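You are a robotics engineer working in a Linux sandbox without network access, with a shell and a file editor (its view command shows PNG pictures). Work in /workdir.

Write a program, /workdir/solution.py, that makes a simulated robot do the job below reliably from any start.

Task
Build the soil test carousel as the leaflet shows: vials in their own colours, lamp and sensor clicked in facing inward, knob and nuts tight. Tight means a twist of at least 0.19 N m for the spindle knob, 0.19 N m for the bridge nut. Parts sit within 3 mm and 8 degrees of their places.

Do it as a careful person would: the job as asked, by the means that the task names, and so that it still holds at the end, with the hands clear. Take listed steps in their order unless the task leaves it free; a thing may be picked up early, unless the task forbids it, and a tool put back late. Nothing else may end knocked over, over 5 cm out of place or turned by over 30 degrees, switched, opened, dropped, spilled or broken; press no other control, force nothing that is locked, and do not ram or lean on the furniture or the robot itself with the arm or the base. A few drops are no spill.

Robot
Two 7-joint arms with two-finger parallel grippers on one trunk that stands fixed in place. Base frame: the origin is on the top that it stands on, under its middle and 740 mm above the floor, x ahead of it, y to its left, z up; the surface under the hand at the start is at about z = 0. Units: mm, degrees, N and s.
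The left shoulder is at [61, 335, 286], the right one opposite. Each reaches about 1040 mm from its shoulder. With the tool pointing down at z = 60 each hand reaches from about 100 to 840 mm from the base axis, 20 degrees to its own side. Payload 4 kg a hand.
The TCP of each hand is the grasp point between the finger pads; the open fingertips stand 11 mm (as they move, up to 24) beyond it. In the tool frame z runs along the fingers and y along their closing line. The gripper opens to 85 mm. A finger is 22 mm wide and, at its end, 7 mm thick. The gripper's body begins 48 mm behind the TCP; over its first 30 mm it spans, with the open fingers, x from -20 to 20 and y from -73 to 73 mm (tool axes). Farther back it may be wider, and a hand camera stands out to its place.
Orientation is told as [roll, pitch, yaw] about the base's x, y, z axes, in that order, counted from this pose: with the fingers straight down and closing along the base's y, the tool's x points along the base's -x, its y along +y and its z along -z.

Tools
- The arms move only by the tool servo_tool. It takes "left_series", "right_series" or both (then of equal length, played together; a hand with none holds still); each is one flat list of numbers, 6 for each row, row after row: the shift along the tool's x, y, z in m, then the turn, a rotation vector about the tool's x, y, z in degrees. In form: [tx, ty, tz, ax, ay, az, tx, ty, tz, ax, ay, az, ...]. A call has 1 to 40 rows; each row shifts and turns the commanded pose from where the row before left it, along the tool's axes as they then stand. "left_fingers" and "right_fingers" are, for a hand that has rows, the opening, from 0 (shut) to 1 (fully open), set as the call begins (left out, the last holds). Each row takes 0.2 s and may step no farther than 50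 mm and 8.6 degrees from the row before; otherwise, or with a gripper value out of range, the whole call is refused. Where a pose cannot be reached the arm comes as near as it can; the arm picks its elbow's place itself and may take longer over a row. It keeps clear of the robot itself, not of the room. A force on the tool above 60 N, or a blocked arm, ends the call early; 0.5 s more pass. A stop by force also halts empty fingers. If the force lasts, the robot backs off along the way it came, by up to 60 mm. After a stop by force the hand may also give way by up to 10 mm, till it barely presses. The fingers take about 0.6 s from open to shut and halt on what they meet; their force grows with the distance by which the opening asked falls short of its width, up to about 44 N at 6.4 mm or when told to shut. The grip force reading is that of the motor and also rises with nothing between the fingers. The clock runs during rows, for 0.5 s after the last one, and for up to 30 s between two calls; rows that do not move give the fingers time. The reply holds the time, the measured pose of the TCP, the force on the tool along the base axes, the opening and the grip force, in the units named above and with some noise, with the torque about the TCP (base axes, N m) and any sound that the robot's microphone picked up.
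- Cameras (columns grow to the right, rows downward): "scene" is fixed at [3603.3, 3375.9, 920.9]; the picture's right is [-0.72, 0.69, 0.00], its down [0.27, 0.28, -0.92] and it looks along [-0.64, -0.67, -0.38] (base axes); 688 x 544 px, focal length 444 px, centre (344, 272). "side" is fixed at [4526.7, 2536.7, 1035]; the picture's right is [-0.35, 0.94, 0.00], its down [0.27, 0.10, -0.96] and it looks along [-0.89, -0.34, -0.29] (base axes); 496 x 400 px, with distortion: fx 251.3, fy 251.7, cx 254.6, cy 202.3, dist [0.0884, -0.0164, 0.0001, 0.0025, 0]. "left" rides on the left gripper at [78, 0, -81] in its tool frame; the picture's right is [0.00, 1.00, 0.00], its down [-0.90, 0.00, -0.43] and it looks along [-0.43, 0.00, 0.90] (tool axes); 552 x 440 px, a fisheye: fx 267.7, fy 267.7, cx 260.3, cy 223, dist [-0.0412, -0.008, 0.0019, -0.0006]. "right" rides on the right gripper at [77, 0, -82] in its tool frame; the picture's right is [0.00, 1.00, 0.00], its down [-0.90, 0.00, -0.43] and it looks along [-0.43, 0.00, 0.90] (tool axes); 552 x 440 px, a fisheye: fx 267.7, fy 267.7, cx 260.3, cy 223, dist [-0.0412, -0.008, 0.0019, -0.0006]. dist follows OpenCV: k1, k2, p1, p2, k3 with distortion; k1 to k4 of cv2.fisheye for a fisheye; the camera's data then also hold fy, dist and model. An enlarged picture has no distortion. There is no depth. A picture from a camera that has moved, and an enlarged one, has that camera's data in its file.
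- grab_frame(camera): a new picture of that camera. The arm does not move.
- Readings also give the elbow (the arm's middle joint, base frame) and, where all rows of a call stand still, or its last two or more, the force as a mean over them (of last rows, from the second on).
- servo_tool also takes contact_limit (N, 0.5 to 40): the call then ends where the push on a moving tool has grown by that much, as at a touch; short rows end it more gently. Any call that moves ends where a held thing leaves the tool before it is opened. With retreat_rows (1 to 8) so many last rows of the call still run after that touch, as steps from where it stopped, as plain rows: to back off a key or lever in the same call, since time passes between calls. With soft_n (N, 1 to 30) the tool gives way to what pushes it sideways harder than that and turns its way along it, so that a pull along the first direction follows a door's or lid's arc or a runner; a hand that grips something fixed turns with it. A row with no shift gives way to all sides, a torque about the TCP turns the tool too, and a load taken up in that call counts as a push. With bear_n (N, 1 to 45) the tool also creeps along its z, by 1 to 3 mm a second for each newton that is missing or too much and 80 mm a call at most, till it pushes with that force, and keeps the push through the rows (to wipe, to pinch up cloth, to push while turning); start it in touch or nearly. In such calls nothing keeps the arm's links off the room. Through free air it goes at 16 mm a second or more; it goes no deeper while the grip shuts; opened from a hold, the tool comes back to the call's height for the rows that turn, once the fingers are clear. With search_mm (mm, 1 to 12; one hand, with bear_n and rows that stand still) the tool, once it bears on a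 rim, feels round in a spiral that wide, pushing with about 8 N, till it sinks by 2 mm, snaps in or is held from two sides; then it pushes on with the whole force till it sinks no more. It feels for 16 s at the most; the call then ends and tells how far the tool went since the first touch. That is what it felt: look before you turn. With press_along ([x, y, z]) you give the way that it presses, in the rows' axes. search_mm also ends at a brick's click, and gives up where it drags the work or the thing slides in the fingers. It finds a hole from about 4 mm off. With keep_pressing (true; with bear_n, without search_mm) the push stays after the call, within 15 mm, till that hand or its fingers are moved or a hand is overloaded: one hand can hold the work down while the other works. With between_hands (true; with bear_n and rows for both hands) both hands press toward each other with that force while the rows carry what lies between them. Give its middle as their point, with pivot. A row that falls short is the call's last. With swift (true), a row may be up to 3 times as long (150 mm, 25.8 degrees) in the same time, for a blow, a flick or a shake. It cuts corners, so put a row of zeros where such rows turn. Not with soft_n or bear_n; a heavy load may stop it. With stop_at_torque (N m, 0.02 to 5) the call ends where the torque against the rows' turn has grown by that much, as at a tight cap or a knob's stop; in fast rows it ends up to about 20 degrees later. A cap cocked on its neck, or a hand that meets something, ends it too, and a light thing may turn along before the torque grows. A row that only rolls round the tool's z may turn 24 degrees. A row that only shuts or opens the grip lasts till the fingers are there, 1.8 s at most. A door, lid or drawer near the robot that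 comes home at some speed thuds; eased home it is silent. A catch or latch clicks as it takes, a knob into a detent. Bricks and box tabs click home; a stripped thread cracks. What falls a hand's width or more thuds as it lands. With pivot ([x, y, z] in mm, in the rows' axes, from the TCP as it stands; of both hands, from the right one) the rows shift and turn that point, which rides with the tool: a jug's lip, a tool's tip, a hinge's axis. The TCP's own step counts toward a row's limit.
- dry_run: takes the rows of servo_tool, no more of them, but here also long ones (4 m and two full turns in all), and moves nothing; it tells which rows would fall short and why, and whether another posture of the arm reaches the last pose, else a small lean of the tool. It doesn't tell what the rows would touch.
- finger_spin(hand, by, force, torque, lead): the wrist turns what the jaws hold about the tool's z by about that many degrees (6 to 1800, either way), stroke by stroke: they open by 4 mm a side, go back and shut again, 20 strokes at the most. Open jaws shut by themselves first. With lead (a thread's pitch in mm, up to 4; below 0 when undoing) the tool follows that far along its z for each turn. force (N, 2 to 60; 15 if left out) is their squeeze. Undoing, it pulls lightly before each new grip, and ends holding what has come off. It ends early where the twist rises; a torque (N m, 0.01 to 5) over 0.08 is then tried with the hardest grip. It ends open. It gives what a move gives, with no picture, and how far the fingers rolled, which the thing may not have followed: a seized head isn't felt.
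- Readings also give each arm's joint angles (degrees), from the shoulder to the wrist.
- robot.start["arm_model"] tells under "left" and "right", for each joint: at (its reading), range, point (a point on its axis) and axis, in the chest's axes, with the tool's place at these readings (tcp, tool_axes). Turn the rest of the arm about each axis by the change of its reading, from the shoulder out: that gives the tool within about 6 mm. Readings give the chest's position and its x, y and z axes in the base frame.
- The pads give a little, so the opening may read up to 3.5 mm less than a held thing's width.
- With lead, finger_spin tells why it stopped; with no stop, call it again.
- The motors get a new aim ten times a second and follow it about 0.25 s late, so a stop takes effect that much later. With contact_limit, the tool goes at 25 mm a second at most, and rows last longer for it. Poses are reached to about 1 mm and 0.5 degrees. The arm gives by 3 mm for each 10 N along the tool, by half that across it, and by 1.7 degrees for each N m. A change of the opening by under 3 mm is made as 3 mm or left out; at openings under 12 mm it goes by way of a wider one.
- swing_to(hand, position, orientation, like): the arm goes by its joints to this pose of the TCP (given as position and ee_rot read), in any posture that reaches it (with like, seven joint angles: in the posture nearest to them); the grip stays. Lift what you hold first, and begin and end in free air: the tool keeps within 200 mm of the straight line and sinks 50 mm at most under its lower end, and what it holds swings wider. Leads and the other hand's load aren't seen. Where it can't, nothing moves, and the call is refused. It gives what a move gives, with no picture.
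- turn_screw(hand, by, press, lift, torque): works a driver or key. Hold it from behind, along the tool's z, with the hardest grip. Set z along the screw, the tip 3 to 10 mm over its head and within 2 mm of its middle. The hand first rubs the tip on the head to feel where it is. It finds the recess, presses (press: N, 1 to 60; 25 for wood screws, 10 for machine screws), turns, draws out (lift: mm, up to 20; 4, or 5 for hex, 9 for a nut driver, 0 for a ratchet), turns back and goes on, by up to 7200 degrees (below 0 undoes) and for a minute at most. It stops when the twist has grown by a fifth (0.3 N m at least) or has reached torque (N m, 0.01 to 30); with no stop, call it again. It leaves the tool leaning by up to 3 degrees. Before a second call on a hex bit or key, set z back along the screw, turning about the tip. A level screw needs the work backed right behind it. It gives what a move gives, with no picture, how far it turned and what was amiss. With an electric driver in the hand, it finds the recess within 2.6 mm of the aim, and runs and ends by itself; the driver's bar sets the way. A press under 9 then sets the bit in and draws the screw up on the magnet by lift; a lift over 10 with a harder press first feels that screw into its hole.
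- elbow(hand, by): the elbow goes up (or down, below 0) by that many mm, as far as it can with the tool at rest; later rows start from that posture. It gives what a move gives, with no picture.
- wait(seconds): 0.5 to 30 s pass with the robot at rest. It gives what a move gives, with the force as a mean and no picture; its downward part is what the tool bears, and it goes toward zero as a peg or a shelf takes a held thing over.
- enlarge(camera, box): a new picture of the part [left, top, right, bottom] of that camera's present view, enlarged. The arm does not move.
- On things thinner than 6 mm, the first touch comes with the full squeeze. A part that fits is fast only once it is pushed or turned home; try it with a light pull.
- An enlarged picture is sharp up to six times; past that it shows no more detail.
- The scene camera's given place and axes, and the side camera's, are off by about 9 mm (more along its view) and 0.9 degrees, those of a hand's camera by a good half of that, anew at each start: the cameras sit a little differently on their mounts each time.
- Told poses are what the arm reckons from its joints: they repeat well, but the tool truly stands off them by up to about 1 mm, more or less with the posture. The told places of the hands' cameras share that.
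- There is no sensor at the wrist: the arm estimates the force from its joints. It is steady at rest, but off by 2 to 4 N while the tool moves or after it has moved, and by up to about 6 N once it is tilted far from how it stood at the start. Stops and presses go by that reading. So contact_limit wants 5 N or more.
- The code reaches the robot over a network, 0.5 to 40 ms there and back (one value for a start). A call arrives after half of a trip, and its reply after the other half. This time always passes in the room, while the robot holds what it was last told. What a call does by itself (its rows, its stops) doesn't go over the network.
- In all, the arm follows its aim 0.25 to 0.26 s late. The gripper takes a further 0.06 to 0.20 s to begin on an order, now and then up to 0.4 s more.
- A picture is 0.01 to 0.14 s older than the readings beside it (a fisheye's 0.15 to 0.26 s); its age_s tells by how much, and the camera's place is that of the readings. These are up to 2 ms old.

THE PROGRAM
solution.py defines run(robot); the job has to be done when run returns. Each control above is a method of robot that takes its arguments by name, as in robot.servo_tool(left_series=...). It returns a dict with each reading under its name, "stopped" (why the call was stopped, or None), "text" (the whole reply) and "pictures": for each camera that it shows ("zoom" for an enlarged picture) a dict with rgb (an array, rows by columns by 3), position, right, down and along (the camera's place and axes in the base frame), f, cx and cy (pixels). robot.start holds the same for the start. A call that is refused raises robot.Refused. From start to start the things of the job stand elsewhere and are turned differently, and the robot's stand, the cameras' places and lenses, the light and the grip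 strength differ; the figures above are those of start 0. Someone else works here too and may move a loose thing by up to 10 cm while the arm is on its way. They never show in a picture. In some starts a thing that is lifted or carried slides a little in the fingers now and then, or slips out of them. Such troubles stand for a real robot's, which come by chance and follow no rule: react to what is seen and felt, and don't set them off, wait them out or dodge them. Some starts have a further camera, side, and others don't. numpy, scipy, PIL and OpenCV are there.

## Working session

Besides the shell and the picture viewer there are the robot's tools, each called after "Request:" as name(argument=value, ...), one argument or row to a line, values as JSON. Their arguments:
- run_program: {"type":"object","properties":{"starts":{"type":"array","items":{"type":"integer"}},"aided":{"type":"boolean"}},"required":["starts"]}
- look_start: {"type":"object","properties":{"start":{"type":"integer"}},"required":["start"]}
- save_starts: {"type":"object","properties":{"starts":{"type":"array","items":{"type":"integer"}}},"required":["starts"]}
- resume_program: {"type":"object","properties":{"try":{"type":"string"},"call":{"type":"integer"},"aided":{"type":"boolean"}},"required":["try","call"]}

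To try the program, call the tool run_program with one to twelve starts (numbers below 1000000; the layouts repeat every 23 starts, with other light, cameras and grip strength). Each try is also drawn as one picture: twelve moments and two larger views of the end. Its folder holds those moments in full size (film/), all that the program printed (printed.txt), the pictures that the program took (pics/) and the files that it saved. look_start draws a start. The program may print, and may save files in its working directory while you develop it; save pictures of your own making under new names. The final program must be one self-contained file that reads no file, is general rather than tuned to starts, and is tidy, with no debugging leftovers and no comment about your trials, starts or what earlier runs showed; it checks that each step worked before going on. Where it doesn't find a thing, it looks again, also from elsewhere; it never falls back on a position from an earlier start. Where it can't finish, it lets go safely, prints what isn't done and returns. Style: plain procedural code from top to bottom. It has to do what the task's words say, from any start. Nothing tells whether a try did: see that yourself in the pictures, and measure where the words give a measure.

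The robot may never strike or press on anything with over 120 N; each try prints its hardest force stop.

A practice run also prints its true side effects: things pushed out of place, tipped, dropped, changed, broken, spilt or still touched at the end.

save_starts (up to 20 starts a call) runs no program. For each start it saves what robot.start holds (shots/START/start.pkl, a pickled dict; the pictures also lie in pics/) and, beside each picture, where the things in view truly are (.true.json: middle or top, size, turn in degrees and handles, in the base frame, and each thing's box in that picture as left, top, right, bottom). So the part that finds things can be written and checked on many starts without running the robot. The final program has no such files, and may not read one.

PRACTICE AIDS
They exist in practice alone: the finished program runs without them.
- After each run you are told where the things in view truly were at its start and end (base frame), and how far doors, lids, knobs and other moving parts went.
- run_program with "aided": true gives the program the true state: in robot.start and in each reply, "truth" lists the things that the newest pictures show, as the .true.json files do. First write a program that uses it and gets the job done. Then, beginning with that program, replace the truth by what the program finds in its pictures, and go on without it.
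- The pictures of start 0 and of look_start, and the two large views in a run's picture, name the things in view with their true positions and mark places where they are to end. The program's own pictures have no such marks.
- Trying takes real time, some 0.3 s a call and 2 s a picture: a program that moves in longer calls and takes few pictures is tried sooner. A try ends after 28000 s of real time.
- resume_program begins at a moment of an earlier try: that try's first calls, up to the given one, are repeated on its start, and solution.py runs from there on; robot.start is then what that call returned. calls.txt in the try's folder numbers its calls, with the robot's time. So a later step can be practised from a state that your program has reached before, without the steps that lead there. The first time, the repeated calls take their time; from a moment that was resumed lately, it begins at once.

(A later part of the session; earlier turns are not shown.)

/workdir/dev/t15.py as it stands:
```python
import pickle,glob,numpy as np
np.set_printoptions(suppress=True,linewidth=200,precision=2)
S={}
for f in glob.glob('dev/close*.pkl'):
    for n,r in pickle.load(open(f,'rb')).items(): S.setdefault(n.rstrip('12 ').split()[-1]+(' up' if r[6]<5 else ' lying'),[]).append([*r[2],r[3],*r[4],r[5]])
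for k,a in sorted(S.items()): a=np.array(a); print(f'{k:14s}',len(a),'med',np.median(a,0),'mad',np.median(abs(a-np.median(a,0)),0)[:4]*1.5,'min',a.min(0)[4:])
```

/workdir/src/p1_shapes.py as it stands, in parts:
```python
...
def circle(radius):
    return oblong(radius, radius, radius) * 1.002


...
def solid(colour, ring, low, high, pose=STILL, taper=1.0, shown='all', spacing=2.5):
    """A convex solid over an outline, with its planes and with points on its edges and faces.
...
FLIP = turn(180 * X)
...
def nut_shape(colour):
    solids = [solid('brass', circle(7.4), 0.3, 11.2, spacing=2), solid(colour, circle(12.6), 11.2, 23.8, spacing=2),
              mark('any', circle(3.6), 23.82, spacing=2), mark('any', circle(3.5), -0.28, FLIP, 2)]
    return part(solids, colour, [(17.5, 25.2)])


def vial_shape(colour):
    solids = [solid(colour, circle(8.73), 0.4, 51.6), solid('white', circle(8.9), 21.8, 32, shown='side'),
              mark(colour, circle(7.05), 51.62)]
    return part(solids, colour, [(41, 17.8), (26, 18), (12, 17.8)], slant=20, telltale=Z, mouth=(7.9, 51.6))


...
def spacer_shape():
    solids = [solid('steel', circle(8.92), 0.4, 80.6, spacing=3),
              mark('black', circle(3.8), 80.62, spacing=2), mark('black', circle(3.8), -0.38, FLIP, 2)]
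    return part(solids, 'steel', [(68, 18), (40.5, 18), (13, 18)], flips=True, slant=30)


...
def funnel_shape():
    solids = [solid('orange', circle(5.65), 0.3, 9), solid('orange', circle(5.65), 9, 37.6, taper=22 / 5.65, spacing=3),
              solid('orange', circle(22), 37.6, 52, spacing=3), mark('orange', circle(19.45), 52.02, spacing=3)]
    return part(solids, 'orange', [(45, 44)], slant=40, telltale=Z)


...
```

View /workdir/pics/m.png

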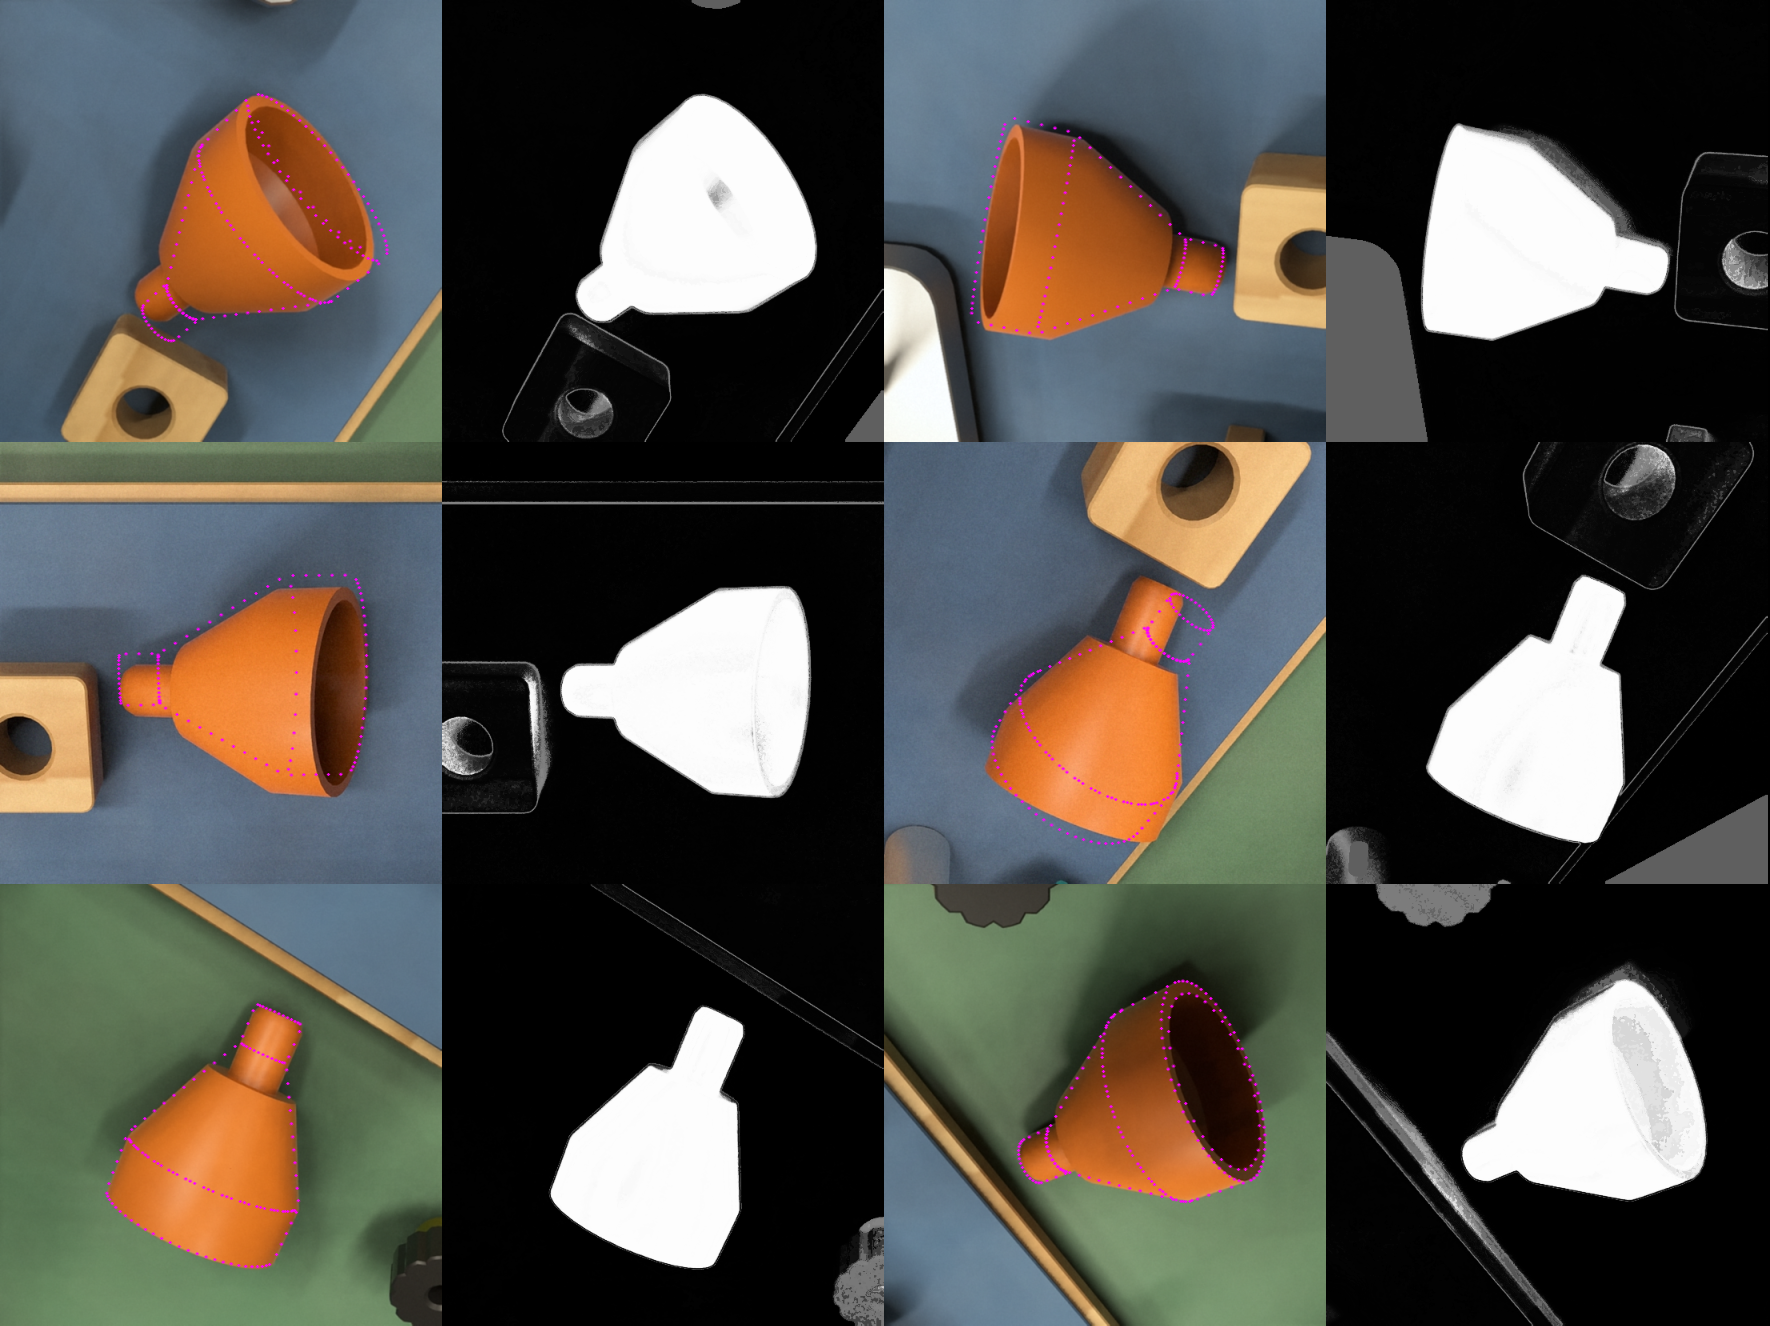

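```bash
cd /workdir && python - <<'EOF'
p=open('/workdir/src/p1_shapes.py').read()
p=p.replace("circle(5.65), 0.3, 9), solid('orange', circle(5.65), 9, 37.6, taper=22 / 5.65, spacing=3),","circle(5.65), 0.3, 16), solid('orange', circle(10.3), 16, 38.5, taper=22 / 10.3, spacing=3),").replace("circle(22), 37.6, 52","circle(22), 38.5, 52")
open('/workdir/src/p1_shapes.py','w').write(p)
EOF
export OMP_NUM_THREADS=1; (timeout 500 python dev/t14.py 0 1 2 3 4 5 7 > /tmp/a.txt & timeout 500 python dev/t14.py 8 10 12 13 14 19 20 >/tmp/b.txt; wait; cat /tmp/a.txt /tmp/b.txt | grep -v '^14'); python dev/t15.py | grep -E 'funnel|bearing|carousel';  timeout 300 python dev/ba3.py | grep -E 'funnel|lamp|nut|vial'
```

```text
7 spacer 2     [-2.1  0.4 -3.2] 0 0 0 [0.27 0.54] 116.8
8 spacer 2     [-0.9 -1.2 -2.6] 0 0 0 [0.38 0.54] 122.0
bearing lying  4 med [  0.07   0.28  -0.35   0.21   0.41   0.55 126.39] mad [0.41 0.62 0.72 0.11] min [  0.35   0.54 124.17]
bearing up     10 med [ -0.09  -0.21   0.2    0.     0.59   0.63 139.09] mad [0.37 0.72 0.39 0.  ] min [  0.28   0.55 127.1 ]
carousel up    14 med [ -0.08   0.04   0.1    0.     0.84   0.74 317.81] mad [0.64 0.36 0.33 0.  ] min [  0.7    0.72 297.03]
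funnel lying   3 med [-0.05  0.3   0.49  0.11  0.95  0.52 69.07] mad [0.01 0.5  0.19 0.65] min [ 0.95  0.45 44.6 ]
funnel up      11 med [ -0.13  -0.41   0.13   0.     0.94   0.74 111.52] mad [0.51 0.31 0.93 0.  ] min [ 0.74  0.69 76.2 ]
red vial 0 red [-0.   -0.    8.79  8.79  1.09 51.77] [-0.  -0.   0.   0.   0.7  0.2]
red vial 1 white [-0.    0.    8.92  8.92 22.19 32.42] [-0.   0.   0.   0.   0.4  0.4]
red vial 2 red [ 0.   -0.    7.01  7.   51.02 51.82] [ 0.  -0.  -0.1 -0.1  0.   0.2]
funnel 0 orange [ 0.    0.    5.57  5.84  0.6  16.52] [ 0.   0.  -0.1  0.2  0.3  0.5]
funnel 1 orange [-0.   -0.   22.11 22.12 15.51 38.11] [-0.  -0.   0.1  0.1 -0.5 -0.4]
funnel 2 orange [-0.   -0.   22.01 22.02 37.97 52.17] [-0.  -0.  -0.  -0.  -0.5  0.2]
funnel 3 orange [ 0.    0.   19.5  19.5  51.42 52.14] [0.  0.  0.  0.  0.  0.1]
nut 1 0 brass [-0.   -0.    7.52  7.47  0.86 11.55] [-0.  -0.   0.1  0.1  0.6  0.4]
nut 1 1 black [ 0.   -0.   12.74 12.75 11.75 23.89] [ 0.  -0.   0.1  0.1  0.5  0.1]
nut 1 2 any [-0.    0.    3.45  3.46 23.22 23.33] [-0.   0.  -0.2 -0.1  0.  -0.5]
nut 1 3 any [ 0.   -0.    3.45  3.43  0.28  0.13] [ 0.  -0.  -0.1 -0.1  0.  -0.8]
lamp 0 brass [ 0.04 -0.05  8.74  3.71  0.51  8.32] [ 0.  -0.1 -0.2 -0.1  0.2  0.2]
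lamp 1 yellow [-0.14 -0.17 14.89 11.87  8.16 52.25] [-0.1 -0.2 -0.  -0.   0.1  0.1]
lamp 2 black [-0.1  14.13  7.65  2.42 31.42 46.81] [-0.1 -0.2 -0.1 -0.   0.1  0.1]
lamp 3 white [-0.07 16.59  6.79  0.26 32.14 45.91] [-0.1 -0.   0.3 -0.  -0.3  0.4]
```

```bash
cd /workdir && python - <<'EOF'
p=open('/workdir/src/p1_shapes.py').read()
p=p.replace("circle(8.73), 0.4, 51.6), solid('white', circle(8.9), 21.8, 32,","circle(8.75), 0.6, 51.8), solid('white', circle(8.9), 22.1, 32.3,").replace("circle(7.05), 51.62","circle(7), 51.82").replace("mouth=(7.9, 51.6)","mouth=(7.9, 51.8)")
p=p.replace("circle(7.4), 0.3, 11.2, spacing=2), solid(colour, circle(12.6), 11.2, 23.8","circle(7.5), 0.4, 11.7, spacing=2), solid(colour, circle(12.7), 11.7, 23.8").replace("-0.28, FLIP","-0.38, FLIP")
p=p.replace("0.3, 16), solid('orange', circle(10.3), 16, 38.5,","0.3, 16), solid('orange', circle(10.3), 16, 38.1,").replace("circle(22), 38.5, 52","circle(22), 38.1, 52")
open('/workdir/src/p1_shapes.py','w').write(p)
EOF
sed -n 1,99p dev/x7.py | cut -c1-230
```

```text
r = math.radians
K0 = np.array([487.5, 0, 0])
def tip(w): return 11 + math.sqrt(57.5**2 - (37 - (85.4 - w) / 2)**2) - 44
def say(h, tag):
    q = S['last']
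    print(tag, 't', q['time_s'], q[h + '_position'], q[h + '_ee_rot'], 'F', q[h + '_ft_force'], 'w', q[h + '_width'], 'g', q[h + '_grip_force'], (q['stopped'] or '')[:70])
    extra = [l for l in q['text'].split('\n') if 'joints allow' not in l and not l.startswith(('stopped', 'left_', 'right_', 'chest', 'time_s'))]
    if extra: print('   TEXT', ' | '.join(extra)[:600])
def settle(h, p, R):
    for i in range(3):
        if np.linalg.norm(pose(h)[0] - p) < 0.3: break
        go(h, p, R, still=1)
def over(h, p, R, fingers=None, z=200):
    p0, Ra = pose(h)
    fly(h, [p0[0], p0[1], max(p0[2], z)], Ra, still=0)
    fly(h, [p[0], p[1], z], R, still=0, fingers=fingers)
    fly(h, p, R)
    settle(h, p, R)
def pick(h, x, y, ztip, hd, w, tag):
    R = tool(r(hd)); p = np.array([x, y, ztip + tip(w)])
    over(h, p + [0, 0, 60], R, w + 16)
    go(h, p, R, step=15, still=1); settle(h, p, R)
    go(h, p, R, fingers=0, still=4); say(h, 'grip ' + tag)
    go(h, p + [0, 0, 100], R, step=25, still=1); say(h, 'lifted')
    zm(h, pose(h)[0] + [0, 0, -25], 50, 'hand ' + tag)
def put(h, x, y, z0, z1, hd, w, tag, lim=12):
    R = tool(r(hd)); p = np.array([K0[0] + x, K0[1] + y, z0 + tip(w)])
    over(h, p, R); say(h, 'hover ' + tag)
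    zm(h, pose(h)[0] + [0, 0, -45], 70, 'hover ' + tag)
    go(h, [p[0], p[1], z1 + tip(w)], R, step=5, contact_limit=lim); say(h, 'down')
    print('   tip z', round(pose(h)[0][2] - tip(w), 1))
def bear(h, w, n, search=None, rows=5):
    kw = {'search_mm': search} if search else {}
    note(S['robot'].servo_tool(**{h + '_series': [0.0] * 6 * rows}, bear_n=n, **kw)); say(h, 'bear %s %s tip %.1f' % (n, search, pose(h)[0][2] - tip(w)))
def leave(h, w, tag, P):
    p, R = pose(h)
    go(h, p, R, fingers=w + 12, still=3); say(h, 'open')
    go(h, [p[0], p[1], 190], R, step=20, still=2)
    zm(h, K0 + P, 70, 'after ' + tag)
def spin(h, tag):
    for i in range(3):
        note(S['robot'].finger_spin(hand=h, by=1800, force=15, torque=0.3, lead=1.0)); say(h, 'spin ' + tag)
        if 'twist' in S['last']['text'].lower(): break


def run(robot):
    S['robot'] = robot
    note(robot.start)
    h = 'right'
    fly(h, [500, -200, 250], tool(r(-90)))
    pick(h, 654, -157, 12.5, -90, 33.4, 'bearing')
    put(h, 0, 1, 100, 20, -90, 33.4, 'bearing')
    bear(h, 33.4, 15, 3)
    bear(h, 33.4, 15, rows=15)
    bear(h, 33.4, 30, rows=10)
    bear(h, 33.4, 45, rows=10)
    leave(h, 33.4, 'bearing', [0, 0, 40])
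    pick(h, 413, -206, 39, -111.7 - 90 + 180, 26.4, 'carousel')
    put(h, 1, 0, 128, 60, 90, 26.4, 'carousel')
    bear(h, 26.4, 15, 3)
    bear(h, 26.4, 25, rows=10)
    leave(h, 26.4, 'carousel', [0, 0, 60])
    pick(h, 625, 6, 22, -90, 25, 'knob')
    put(h, 0, 1, 112, 90, -90, 25, 'knob', 6)
    bear(h, 25, 8, rows=6)
    spin(h, 'knob')
    leave(h, 25, 'knob', [0, 0, 80])
    pick(h, 417, 133, 43, 0, 17.5, 'blue')
    put(h, 19.5 + 1.5, -33.8, 100, 60, -60, 17.5, 'blue')
    bear(h, 17.5, 10, 3)
    leave(h, 17.5, 'blue', [20, -30, 80])
    pick(h, 400, -315, 70, -90, 18, 'spacer')
    put(h, -38.8 + 1.5, -73.7, 190, 75, -90, 18, 'spacer')
    bear(h, 18, 10, 3)
    leave(h, 18, 'spacer', [-39, -74, 80])
    fly(h, [400, -300, 300], tool(r(-90)))
    h = 'left'
    fly(h, [450, 300, 250], tool(r(90)))
    pick(h, 400, 315, 70, 90, 18, 'spacer')
    put(h, -38.8, 73.7, 190, 75, 90, 18, 'spacer')
    bear(h, 18, 10, 3)
    leave(h, 18, 'spacer', [-39, 74, 80])
    pick(h, 475, 228, 22, 90, 28, 'bridge')
    put(h, -38.8, 0, 126, 95, 90, 28, 'bridge')
    bear(h, 28, 10, 3)
    leave(h, 28, 'bridge', [-39, 0, 110])
    fly(h, [400, 400, 300], tool(r(90)))
    h = 'right'
    pick(h, 601, -255, 22, -90, 25, 'nut')
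    put(h, -38.8, -73.7, 140, 120, -90, 25, 'nut', 6)
    spin(h, 'nut')
    leave(h, 25, 'nut', [-39, -74, 120])
    pick(h, 367, 158, 47, 30, 44, 'funnel')
    put(h, -38.8, 0, 156, 130, 90, 44, 'funnel')
    bear(h, 44, 10, 3)
    leave(h, 44, 'funnel', [-39, 0, 120])
    dump()
    print('.' * 3000)
```

```bash
cd /workdir && grep -iE "search|spin|click|sound|micro|felt" runs/010_start6/printed.txt | cut -c1-420 | head -24
```

```text
spin knob t 174.6 [487.1, -0.5, 126.4] [-0.6, -0.2, 19.8] F [0.0, 1.2, 0.7] w 37.4 g 0.1 
spin knob t 246.2 [486.9, -0.9, 126.3] [0.3, 0.2, 19.6] F [-0.7, 0.4, -0.1] w 37.4 g 0.1 
spin knob t 308.5 [487.4, -1.0, 126.5] [-0.6, 0.0, -170.6] F [0.0, 0.6, 0.8] w 37.4 g 0.1 the twist at the wrist rose to the torque asked for
spin nut t 545.1 [446.7, -71.9, 160.9] [-0.3, -0.1, -0.1] F [-0.2, 2.3, 1.8] w 38.2 g 0.1 
spin nut t 604.3 [446.4, -71.9, 160.8] [-0.4, 0.4, -0.5] F [1.2, 1.9, 1.2] w 38.2 g 0.1 
spin nut t 675.8 [447.1, -71.8, 159.9] [0.7, 0.3, 51.2] F [1.1, 0.3, -1.5] w 38.2 g 0.1 the twist at the wrist rose to the torque asked for
```

```bash
cd /workdir; ls; ls src dev runs; wc -l src/*.py; cat src/p1_shapes.py
```

```text
dev
pics
runs
shots
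solution.py
src
start0
truth_table.py
dev:
ba.py
ba2.pkl
ba2.py
ba3.py
c1.py
c2.py
cal.pkl
close0.pkl
close1.pkl
close10.pkl
close12.pkl
close13.pkl
close14.pkl
close19.pkl
close2.pkl
close20.pkl
close3.pkl
close4.pkl
close5.pkl
close7.pkl
close8.pkl
col.pkl
g1.py
g2.py
g3.py
g4.py
g5.py
g6.py
g7.py
g8.py
m29.npy
m52.npy
m6.npy
mont.py
offline.py
survey0.pkl
survey1.pkl
survey10.pkl
survey12.pkl
survey13.pkl
survey14.pkl
survey19.pkl
survey2.pkl
survey20.pkl
survey3.pkl
survey4.pkl
survey5.pkl
survey7.pkl
survey8.pkl
t1.py
t10.py
t11.py
t12.py
t13.py
t14.py
t15.py
t16.py
t2.py
t3.py
t4.py
t5.py
t6.py
t7.py
t8.py
t9.py
x1.py
x2.py
x3.py
x4.py
x5.py
x6.py
x7.py
x8.py
xlib.py

runs:
003_start5
004_start6
005_start6
006_start6
007_start29
007_start52
007_start6
008_start29
009_start29
010_start6
011_start0
011_start14
012_start1
012_start10
012_start12
012_start13
012_start19
012_start2
012_start20
012_start3
012_start4
012_start5
012_start7
012_start8

src:
p1_shapes.py
p2_motion.py
p3_camera.py
p4_vision.py
p5_search.py
  344 src/p1_shapes.py
  197 src/p2_motion.py
  126 src/p3_camera.py
  181 src/p4_vision.py
  193 src/p5_search.py
 1041 total
"""Builds the soil test carousel.

Every thing is a set of convex solids. The hand cameras find a thing by its colours and measure it
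by its edges; a height map of all things keeps the hands clear. A part that cannot be taken the way
it has to go in is first set down in a better pose. Lengths are mm, angles degrees, poses 4 x 4.
The kit's frame has its origin on the table under the spindle, x away from the leaflet and
y toward the sensor.
"""
import functools
import math

import cv2
import numpy as np
from scipy.ndimage import gaussian_filter
from scipy.spatial.transform import Rotation

# ---------------------------------------------------------------- poses

X, Y, Z = np.eye(3)
STILL = np.eye(4)
RANDOM = np.random.default_rng(0)


def shift(x=0.0, y=0.0, z=0.0):
    pose = np.eye(4)
    pose[:3, 3] = x, y, z
    return pose


def turn(vector):
    """The pose turned by a rotation vector in degrees."""
    pose = np.eye(4)
    pose[:3, :3] = Rotation.from_rotvec(vector, degrees=True).as_matrix()
    return pose


def inverse(pose):
    return np.linalg.inv(pose)


def carried(pose, points):
    """Points moved by a pose, or by each of a stack of poses."""
    moved = np.asarray(points, float) @ np.swapaxes(pose[..., :3, :3], -1, -2)
    return moved + (pose[:3, 3] if pose.ndim == 2 else pose[:, None, :3, 3])


def length(vectors):
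    return np.sqrt(np.square(vectors).sum(-1))


def unit(vectors):
    return vectors / np.maximum(length(vectors), 1e-9)[..., None]


def angle_between(a, b):
    return np.degrees(np.arccos(np.clip((unit(a) * unit(b)).sum(-1), -1, 1)))


def turn_of(pose):
    return Rotation.from_matrix(pose[:3, :3]).as_rotvec(degrees=True)


def wrapped(angle):
    return (angle + 180) % 360 - 180


def nudged(pose, step, pivot):
    """The pose shifted by step[:3] and turned by step[3:] (radians) about the pivot."""
    return shift(*(pivot + step[:3])) @ turn(np.degrees(step[3:])) @ shift(*-pivot) @ pose


# ---------------------------------------------------------------- solids

def oblong(a, b, corner=0.0):
    """The outline of a rectangle with half sides a, b and round corners."""
    steps = 0 if corner == 0 else 3 if corner < 4 else 8 if corner < 20 else 16
    ring = []
    for quarter, (sx, sy) in enumerate([(1, 1), (-1, 1), (-1, -1), (1, -1)]):
        for t in np.linspace(quarter, quarter + 1, steps + 1) * math.pi / 2:
            ring.append([sx * (a - corner) + corner * math.cos(t), sy * (b - corner) + corner * math.sin(t)])
    ring = np.array(ring)
    return ring[length(ring - np.roll(ring, 1, 0)) > 1e-6]


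def circle(radius):
    return oblong(radius, radius, radius) * 1.002


def outline(points):
    return cv2.convexHull(np.float32(points))[:, 0].astype(float)


def solid(colour, ring, low, high, pose=STILL, taper=1.0, shown='all', spacing=2.5):
    """A convex solid over an outline, with its planes and with points on its edges and faces.

    shown is 'top' for a mark on a face, 'side' for a band and 'none' for a mere obstacle.
    """
    n = len(ring)
    foot = carried(pose, np.c_[ring, np.full(n, low)])
    head = carried(pose, np.c_[ring * taper, np.full(n, high)])
    up, after = pose[:3, 2], np.roll(np.arange(n), -1)
    normals = unit(np.cross(foot[after] - foot, head - foot))
    planes = np.vstack([np.c_[normals, (normals * foot).sum(1)], [*up, up @ head[0]], [*-up, -up @ foot[0]]])
    sides = normals * (shown in ('all', 'side'))
    top, bottom = up * (shown in ('all', 'top')), -up * (shown == 'all')

    edges = []
    for i, j in enumerate(after):
        rise = unit(head[i] + head[j] - foot[i] - foot[j])
        run = unit(foot[j] - foot[i])
        for start, end, first, second, into_first, into_second in [
                (head[i], head[j], sides[i], top, -rise, np.cross(up, run)),
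                (foot[i], foot[j], sides[i], bottom, rise, np.cross(up, run)),
                (foot[j], head[j], sides[i], sides[j], -run, unit(foot[after[j]] - foot[j]))]:
            if first.any() or second.any():
                count = max(1, round(length(end - start) / spacing))
                edges += [[start + (end - start) * (k + 0.5) / count, unit(end - start),
                           first, second, into_first, into_second] for k in range(count)]

    skin = []
    middle = head.mean(0)
    walls = length(np.cross(foot[after] - foot + head[after] - head, head - foot)) / 2
    lids = length(np.cross(head - middle, head[after] - middle)) / 2
    for face, areas in [('side', walls), ('top', lids), ('bottom', lids / taper ** 2)]:
        count = math.ceil(areas.sum() / (1.4 * spacing) ** 2) if shown in (face, 'all', 'none') else 0
        u = (np.arange(count)[:, None] + 0.5) / max(count, 1)
        v = np.interp(np.arange(count) * 0.618034 % 1, np.r_[0, areas.cumsum()] / areas.sum(), np.arange(n + 1))
        i, part = v.astype(int), (v % 1)[:, None]
        under, over = (rim[i] * (1 - part) + rim[after[i]] * part for rim in (foot, head))
        if face == 'side':
            skin.append(np.stack([under + (over - under) * u, normals[i]], 1))
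        else:
            centre, rim, normal = (middle, over, up) if face == 'top' else (foot.mean(0), under, -up)
            skin.append(np.stack([centre + (rim - centre) * np.sqrt(u), 0 * rim + normal], 1))

    corners = np.vstack([foot, head])
    return dict(colour=colour, shown=shown, corners=corners, planes=planes, centre=corners.mean(0),
                radius=length(corners - corners.mean(0)).max(), area=(1.4 * spacing) ** 2,
                edges=np.array(edges).reshape(-1, 6, 3), skin=np.vstack(skin))


def mark(colour, ring, height, pose=STILL, spacing=2.5):
    return solid(colour, ring, height - 0.6, height, pose, shown='top', spacing=spacing)


def shape(solids, **facts):
    """Solids joined into one thing; a later solid covers an earlier one."""
    skins = []
    for i, piece in enumerate(solids):
        keep = np.ones(len(piece['skin']), bool)
        for j, other in enumerate(solids):
            if j > i or (j < i and other['shown'] == 'all' and piece['shown'] == 'all'):
                keep &= (piece['skin'][:, 0] @ other['planes'][:, :3].T - other['planes'][:, 3]).max(1) > 0.12
        skins.append(piece['skin'][keep])
    corners = np.vstack([piece['corners'] for piece in solids])
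    centre = (corners.min(0) + corners.max(0)) / 2
    return dict(solids=solids, corners=corners, centre=centre, radius=length(corners - centre).max(),
                edges=np.vstack([piece['edges'] for piece in solids]), skin=np.vstack(skins),
                edge_colour=np.concatenate([[piece['colour']] * len(piece['edges']) for piece in solids]),
                skin_colour=np.concatenate([[piece['colour']] * len(s) for piece, s in zip(solids, skins)]),
                skin_area=np.concatenate([[piece['area']] * len(s) for piece, s in zip(solids, skins)]), **facts)


def hidden(points, eye, scene):
    """Which points the scene, a list of (shape, pose), hides from the eye."""
    blocked = np.zeros(len(points), bool)
    sight = unit(points - eye)
    for form, pose in scene:
        offset = carried(pose, form['centre']) - eye
        near = np.flatnonzero(length(np.cross(sight, offset)) < form['radius'])
        if not len(near):
            continue
        back = inverse(pose)
        start, rays = carried(back, eye), (points[near] - eye) @ back[:3, :3].T
        for piece in form['solids']:
            if piece['shown'] not in ('all', 'none'):
                continue
            close = length(np.cross(unit(rays), piece['centre'] - start)) < piece['radius']
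            if close.any():
                slope = rays[close] @ piece['planes'][:, :3].T + 1e-9
                cut = (piece['planes'][:, 3] - 0.15 - piece['planes'][:, :3] @ start) / slope
                enter = np.where(slope < 0, cut, 0).max(1).clip(0)
                leave = np.where(slope > 0, cut, 1).min(1).clip(None, 1)
                blocked[near[close]] |= enter < leave
    return blocked


# ---------------------------------------------------------------- the kit

MAT_TOP, PLATE_TOP = 11.0, 26.0
POST = np.array([-38.8, 74.0])
SOCKET = np.array([26.2, 78.0])
RING_RADIUS = 39.0
RING_ANGLE = dict(green=0, yellow=60, orange=120, red=180, purple=240, blue=300)
FLIP = turn(180 * X)


def ring_place(colour):
    return turn(RING_ANGLE[colour] * Z) @ shift(RING_RADIUS)


def board_shape():
    middle = shift(12.5)
    solids = [solid('wood', oblong(160, 360, 12), 0, 9.5, middle, shown='top', spacing=12),
              mark('mat', oblong(156, 356, 9), 10, middle, spacing=12),
              solid('mat', oblong(156, 356, 9), 0, MAT_TOP, middle, shown='none', spacing=200),
              mark('white', oblong(7.1, 50.1), MAT_TOP + 0.1, shift(156.5), spacing=5),
              solid('wood', oblong(15.8, 15.8, 2), MAT_TOP, 28.5, shift(-92.5, 190), spacing=5)]
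    for x in (67.5, 127.5):
        solids += [solid('wood', oblong(18.9, 18.9, 3), MAT_TOP, 22.4, shift(x, y), spacing=5) for y in (150, 205, 260)]
    for y in (-319.5, -300.5, 300.5, 319.5):
        solids.append(solid('wood', oblong(14.6, 4.3), MAT_TOP, 20.7, shift(122.5, y), spacing=5))
    for y in (178, 278):
        solids.append(solid('wood', oblong(19.9, 4.9), MAT_TOP, 24.5, shift(-12.5, y), spacing=5))
    for x, y, radius in [(122.5, -150, 5.5), (52.5, -150, 2), (122.5, -230, 2), (47.5, 315, 2),
                         (-87.5, -315, 2), (-87.5, 315, 2)]:
        solids.append(solid('steel', circle(radius), MAT_TOP, 19.5, shift(x, y), shown='none'))
    return shape(solids)


def plate_shape():
    solids = [solid('steel', oblong(74.7, 97.6, 10), MAT_TOP, PLATE_TOP - 0.3, shift(-3.8), spacing=6),
              solid('steel', outline(np.minimum(circle(6.85), [4.3, 9])), PLATE_TOP, 82.7, spacing=4),
              solid('steel', circle(2.9), 82.7, 95, spacing=4),
              mark('white', oblong(4.7, 35), PLATE_TOP + 0.1, shift(63.2), spacing=4)]
    for side in (-1, 1):
        socket = shift(SOCKET[0], side * SOCKET[1])
        solids += [solid('steel', circle(2.95), PLATE_TOP, 123, shift(POST[0], side * POST[1]), spacing=4),
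                   solid('black', oblong(17, 13, 3), PLATE_TOP, 34.3, socket),
                   mark('white', oblong(5.7, 18.1), PLATE_TOP + 0.1, shift(56.2, side * 74), spacing=4)]
    return shape(solids)


def surroundings_shape():
    """Room for the leaflet on its stand and for the cloth."""
    solids = []
    for k in range(19):
        front = -165 - 8 * k
        solids.append(solid('white', oblong((front + 440) / 2, 310), 0, 14 + 14 * k, shift((front - 440) / 2),
                            shown='none', spacing=200))
    cloth = outline([(110, -80), (110, 10), (38, 100), (-13, 110), (-92, 84), (-120, -50), (-105, -88), (0, -102)])
    solids += [solid(colour, cloth, 0, height, shift(-122, -496), shown='none', spacing=200)
               for colour, height in [('yellow', 15), ('any', 50)]]
    return shape(solids)


def robot_shape():
    """The trunk and the columns of the arms, in the base frame."""
    return shape([solid('white', circle(radius), 0, 360, shift(x, y), shown='none', spacing=200)
                  for x, y, radius in [(0, 0, 60), (60, 330, 50), (60, -330, 50)]])


def part(solids, key, grips, **facts):
    """A loose part: its telling colour and the heights and widths at which it may be gripped.

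    It may be round, may go in either way up (flips), may look alike from several sides, may go in
    with the tool slanted, and may have a telltale way from which to see which way round it is.
    """
    usual = dict(round=True, flips=False, sides=1, slant=0, telltale=None, mouth=None)
    return shape(solids, key=key, grips=grips, **{**usual, **facts})


def bearing_shape():
    solids = [solid('steel', circle(16.8), 0.2, 11.8)]
    for face in (STILL, shift(z=12) @ FLIP):
        solids += [mark('red', circle(13.45), 12.02, face, 2), mark('any', circle(9.9), 12.04, face, 2)]
    return part(solids, 'red', [(6, 33.4)], flips=True)


def carousel_shape():
    solids = [solid('white', circle(54.9), 0.3, 19.8, spacing=5), solid('white', circle(13.3), 19.8, 47.7, spacing=4)]
    for colour in RING_ANGLE:
        solids += [mark(colour, circle(14.45), 20.3, ring_place(colour), 3),
                   mark('any', circle(10.5), 20.35, ring_place(colour), 3)]
    return part(solids, 'white', [(38, 26.4)], round=False)


def nut_shape(colour):
    solids = [solid('brass', circle(7.5), 0.4, 11.7, spacing=2), solid(colour, circle(12.7), 11.7, 23.8, spacing=2),
              mark('any', circle(3.6), 23.82, spacing=2), mark('any', circle(3.5), -0.38, FLIP, 2)]
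    return part(solids, colour, [(17.5, 25.2)])


def vial_shape(colour):
    solids = [solid(colour, circle(8.75), 0.6, 51.8), solid('white', circle(8.9), 22.1, 32.3, shown='side'),
              mark(colour, circle(7), 51.82)]
    return part(solids, colour, [(41, 17.8), (26, 18), (12, 17.8)], slant=20, telltale=Z, mouth=(7.9, 51.8))


def module_shape(colour):
    """The lamp or the sensor, with its lens toward y."""
    lens = shift(z=39) @ turn(-90 * X)
    solids = [solid('brass', oblong(8.9, 3.8, 1), 0.3, 8.1, spacing=2), solid(colour, oblong(14.9, 11.9, 3.5), 8.1, 52.1, spacing=3),
              solid('black', circle(7.7), 11.9, 16.8, lens, spacing=2), mark('white', circle(6.5), 16.9, lens, 2)]
    return part(solids, colour, [(39, 30), (28, 30)], round=False, sides=4, telltale=Y)


def spacer_shape():
    solids = [solid('steel', circle(8.92), 0.4, 80.6, spacing=3),
              mark('black', circle(3.8), 80.62, spacing=2), mark('black', circle(3.8), -0.38, FLIP, 2)]
    return part(solids, 'steel', [(68, 18), (40.5, 18), (13, 18)], flips=True, slant=30)


def bridge_shape():
    """The bridge, with its length along y."""
    solids = [solid('black', oblong(13.75, 87.7, 5), 0.1, 7.9, spacing=4)]
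    for face in (STILL, shift(z=8) @ FLIP):
        solids += [mark('any', circle(radius), 7.92, face @ shift(y=y), 2)
                   for y, radius in [(-POST[1], 4.37), (0, 7), (POST[1], 4.37)]]
    return part(solids, 'black', [(4, 28)], round=False, flips=True, slant=20)


def funnel_shape():
    solids = [solid('orange', circle(5.65), 0.3, 16), solid('orange', circle(10.3), 16, 38.1, taper=22 / 10.3, spacing=3),
              solid('orange', circle(22), 38.1, 52, spacing=3), mark('orange', circle(19.45), 52.02, spacing=3)]
    return part(solids, 'orange', [(45, 44)], slant=40, telltale=Z)


# ---------------------------------------------------------------- the hand

def tip_of(opening):
    """How far the fingertips stand beyond the TCP."""
    return math.sqrt(57.5 ** 2 - (opening / 2 - 5.7) ** 2) - 33


@functools.cache
def hand_shape(opening):
    """The hand in the tool's frame, with points on its fingers and on the rest of it."""
    tip, gap, knee = tip_of(opening), opening / 2, min(76, 65 + opening / 7)
    profiles = [(11, 4, [(gap, tip), (gap + 7, tip), (gap + 7, tip - 38), (gap, tip - 38)]),
                (7.5, 4, [(gap + 6, tip - 5), (gap + 12, tip - 6), (gap + 16, tip - 36), (gap + 6, tip - 38)]),
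                (14, 6, [(gap + 1, tip - 40), (gap + 17, tip - 32), (gap + 33, tip - 41), (knee, -66),
                         (knee - 5, -90), (12, -100), (12, -55)]),
                (19.5, 6, [(gap + 1, tip - 46), (gap + 15, tip - 41), (26, -70), (6, -60)])]
    solids = [solid('black', outline(points), -half, half, turn(90 * side * Z) @ turn(90 * X), shown='none', spacing=step)
              for half, step, points in profiles for side in (-1, 1)]
    for ring, low, high, x in [(oblong(20, 42), -80, -47, 0), (oblong(31, 42), -100, -75, 0),
                               (circle(38), -180, -97, 0), (oblong(12, 16), -124, -80, -42),
                               (oblong(18, 15), -124, -80, 81), (oblong(24, 45), -178, -124, 60)]:
        solids.append(solid('black', ring, low, high, shift(x), shown='none', spacing=6))
    solids.append(solid('white', circle(48), -360, -180, shown='none', spacing=15))
    points = [np.vstack([piece['skin'][:, 0], piece['corners']]) for piece in solids]
    rims = [np.linspace(piece['corners'][i], piece['corners'][i + 4], 6) for piece in solids[:4] for i in range(4)]
    return shape(solids[:8], fingers=np.vstack(points[:4] + rims), body=np.vstack(points[4:]))
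```

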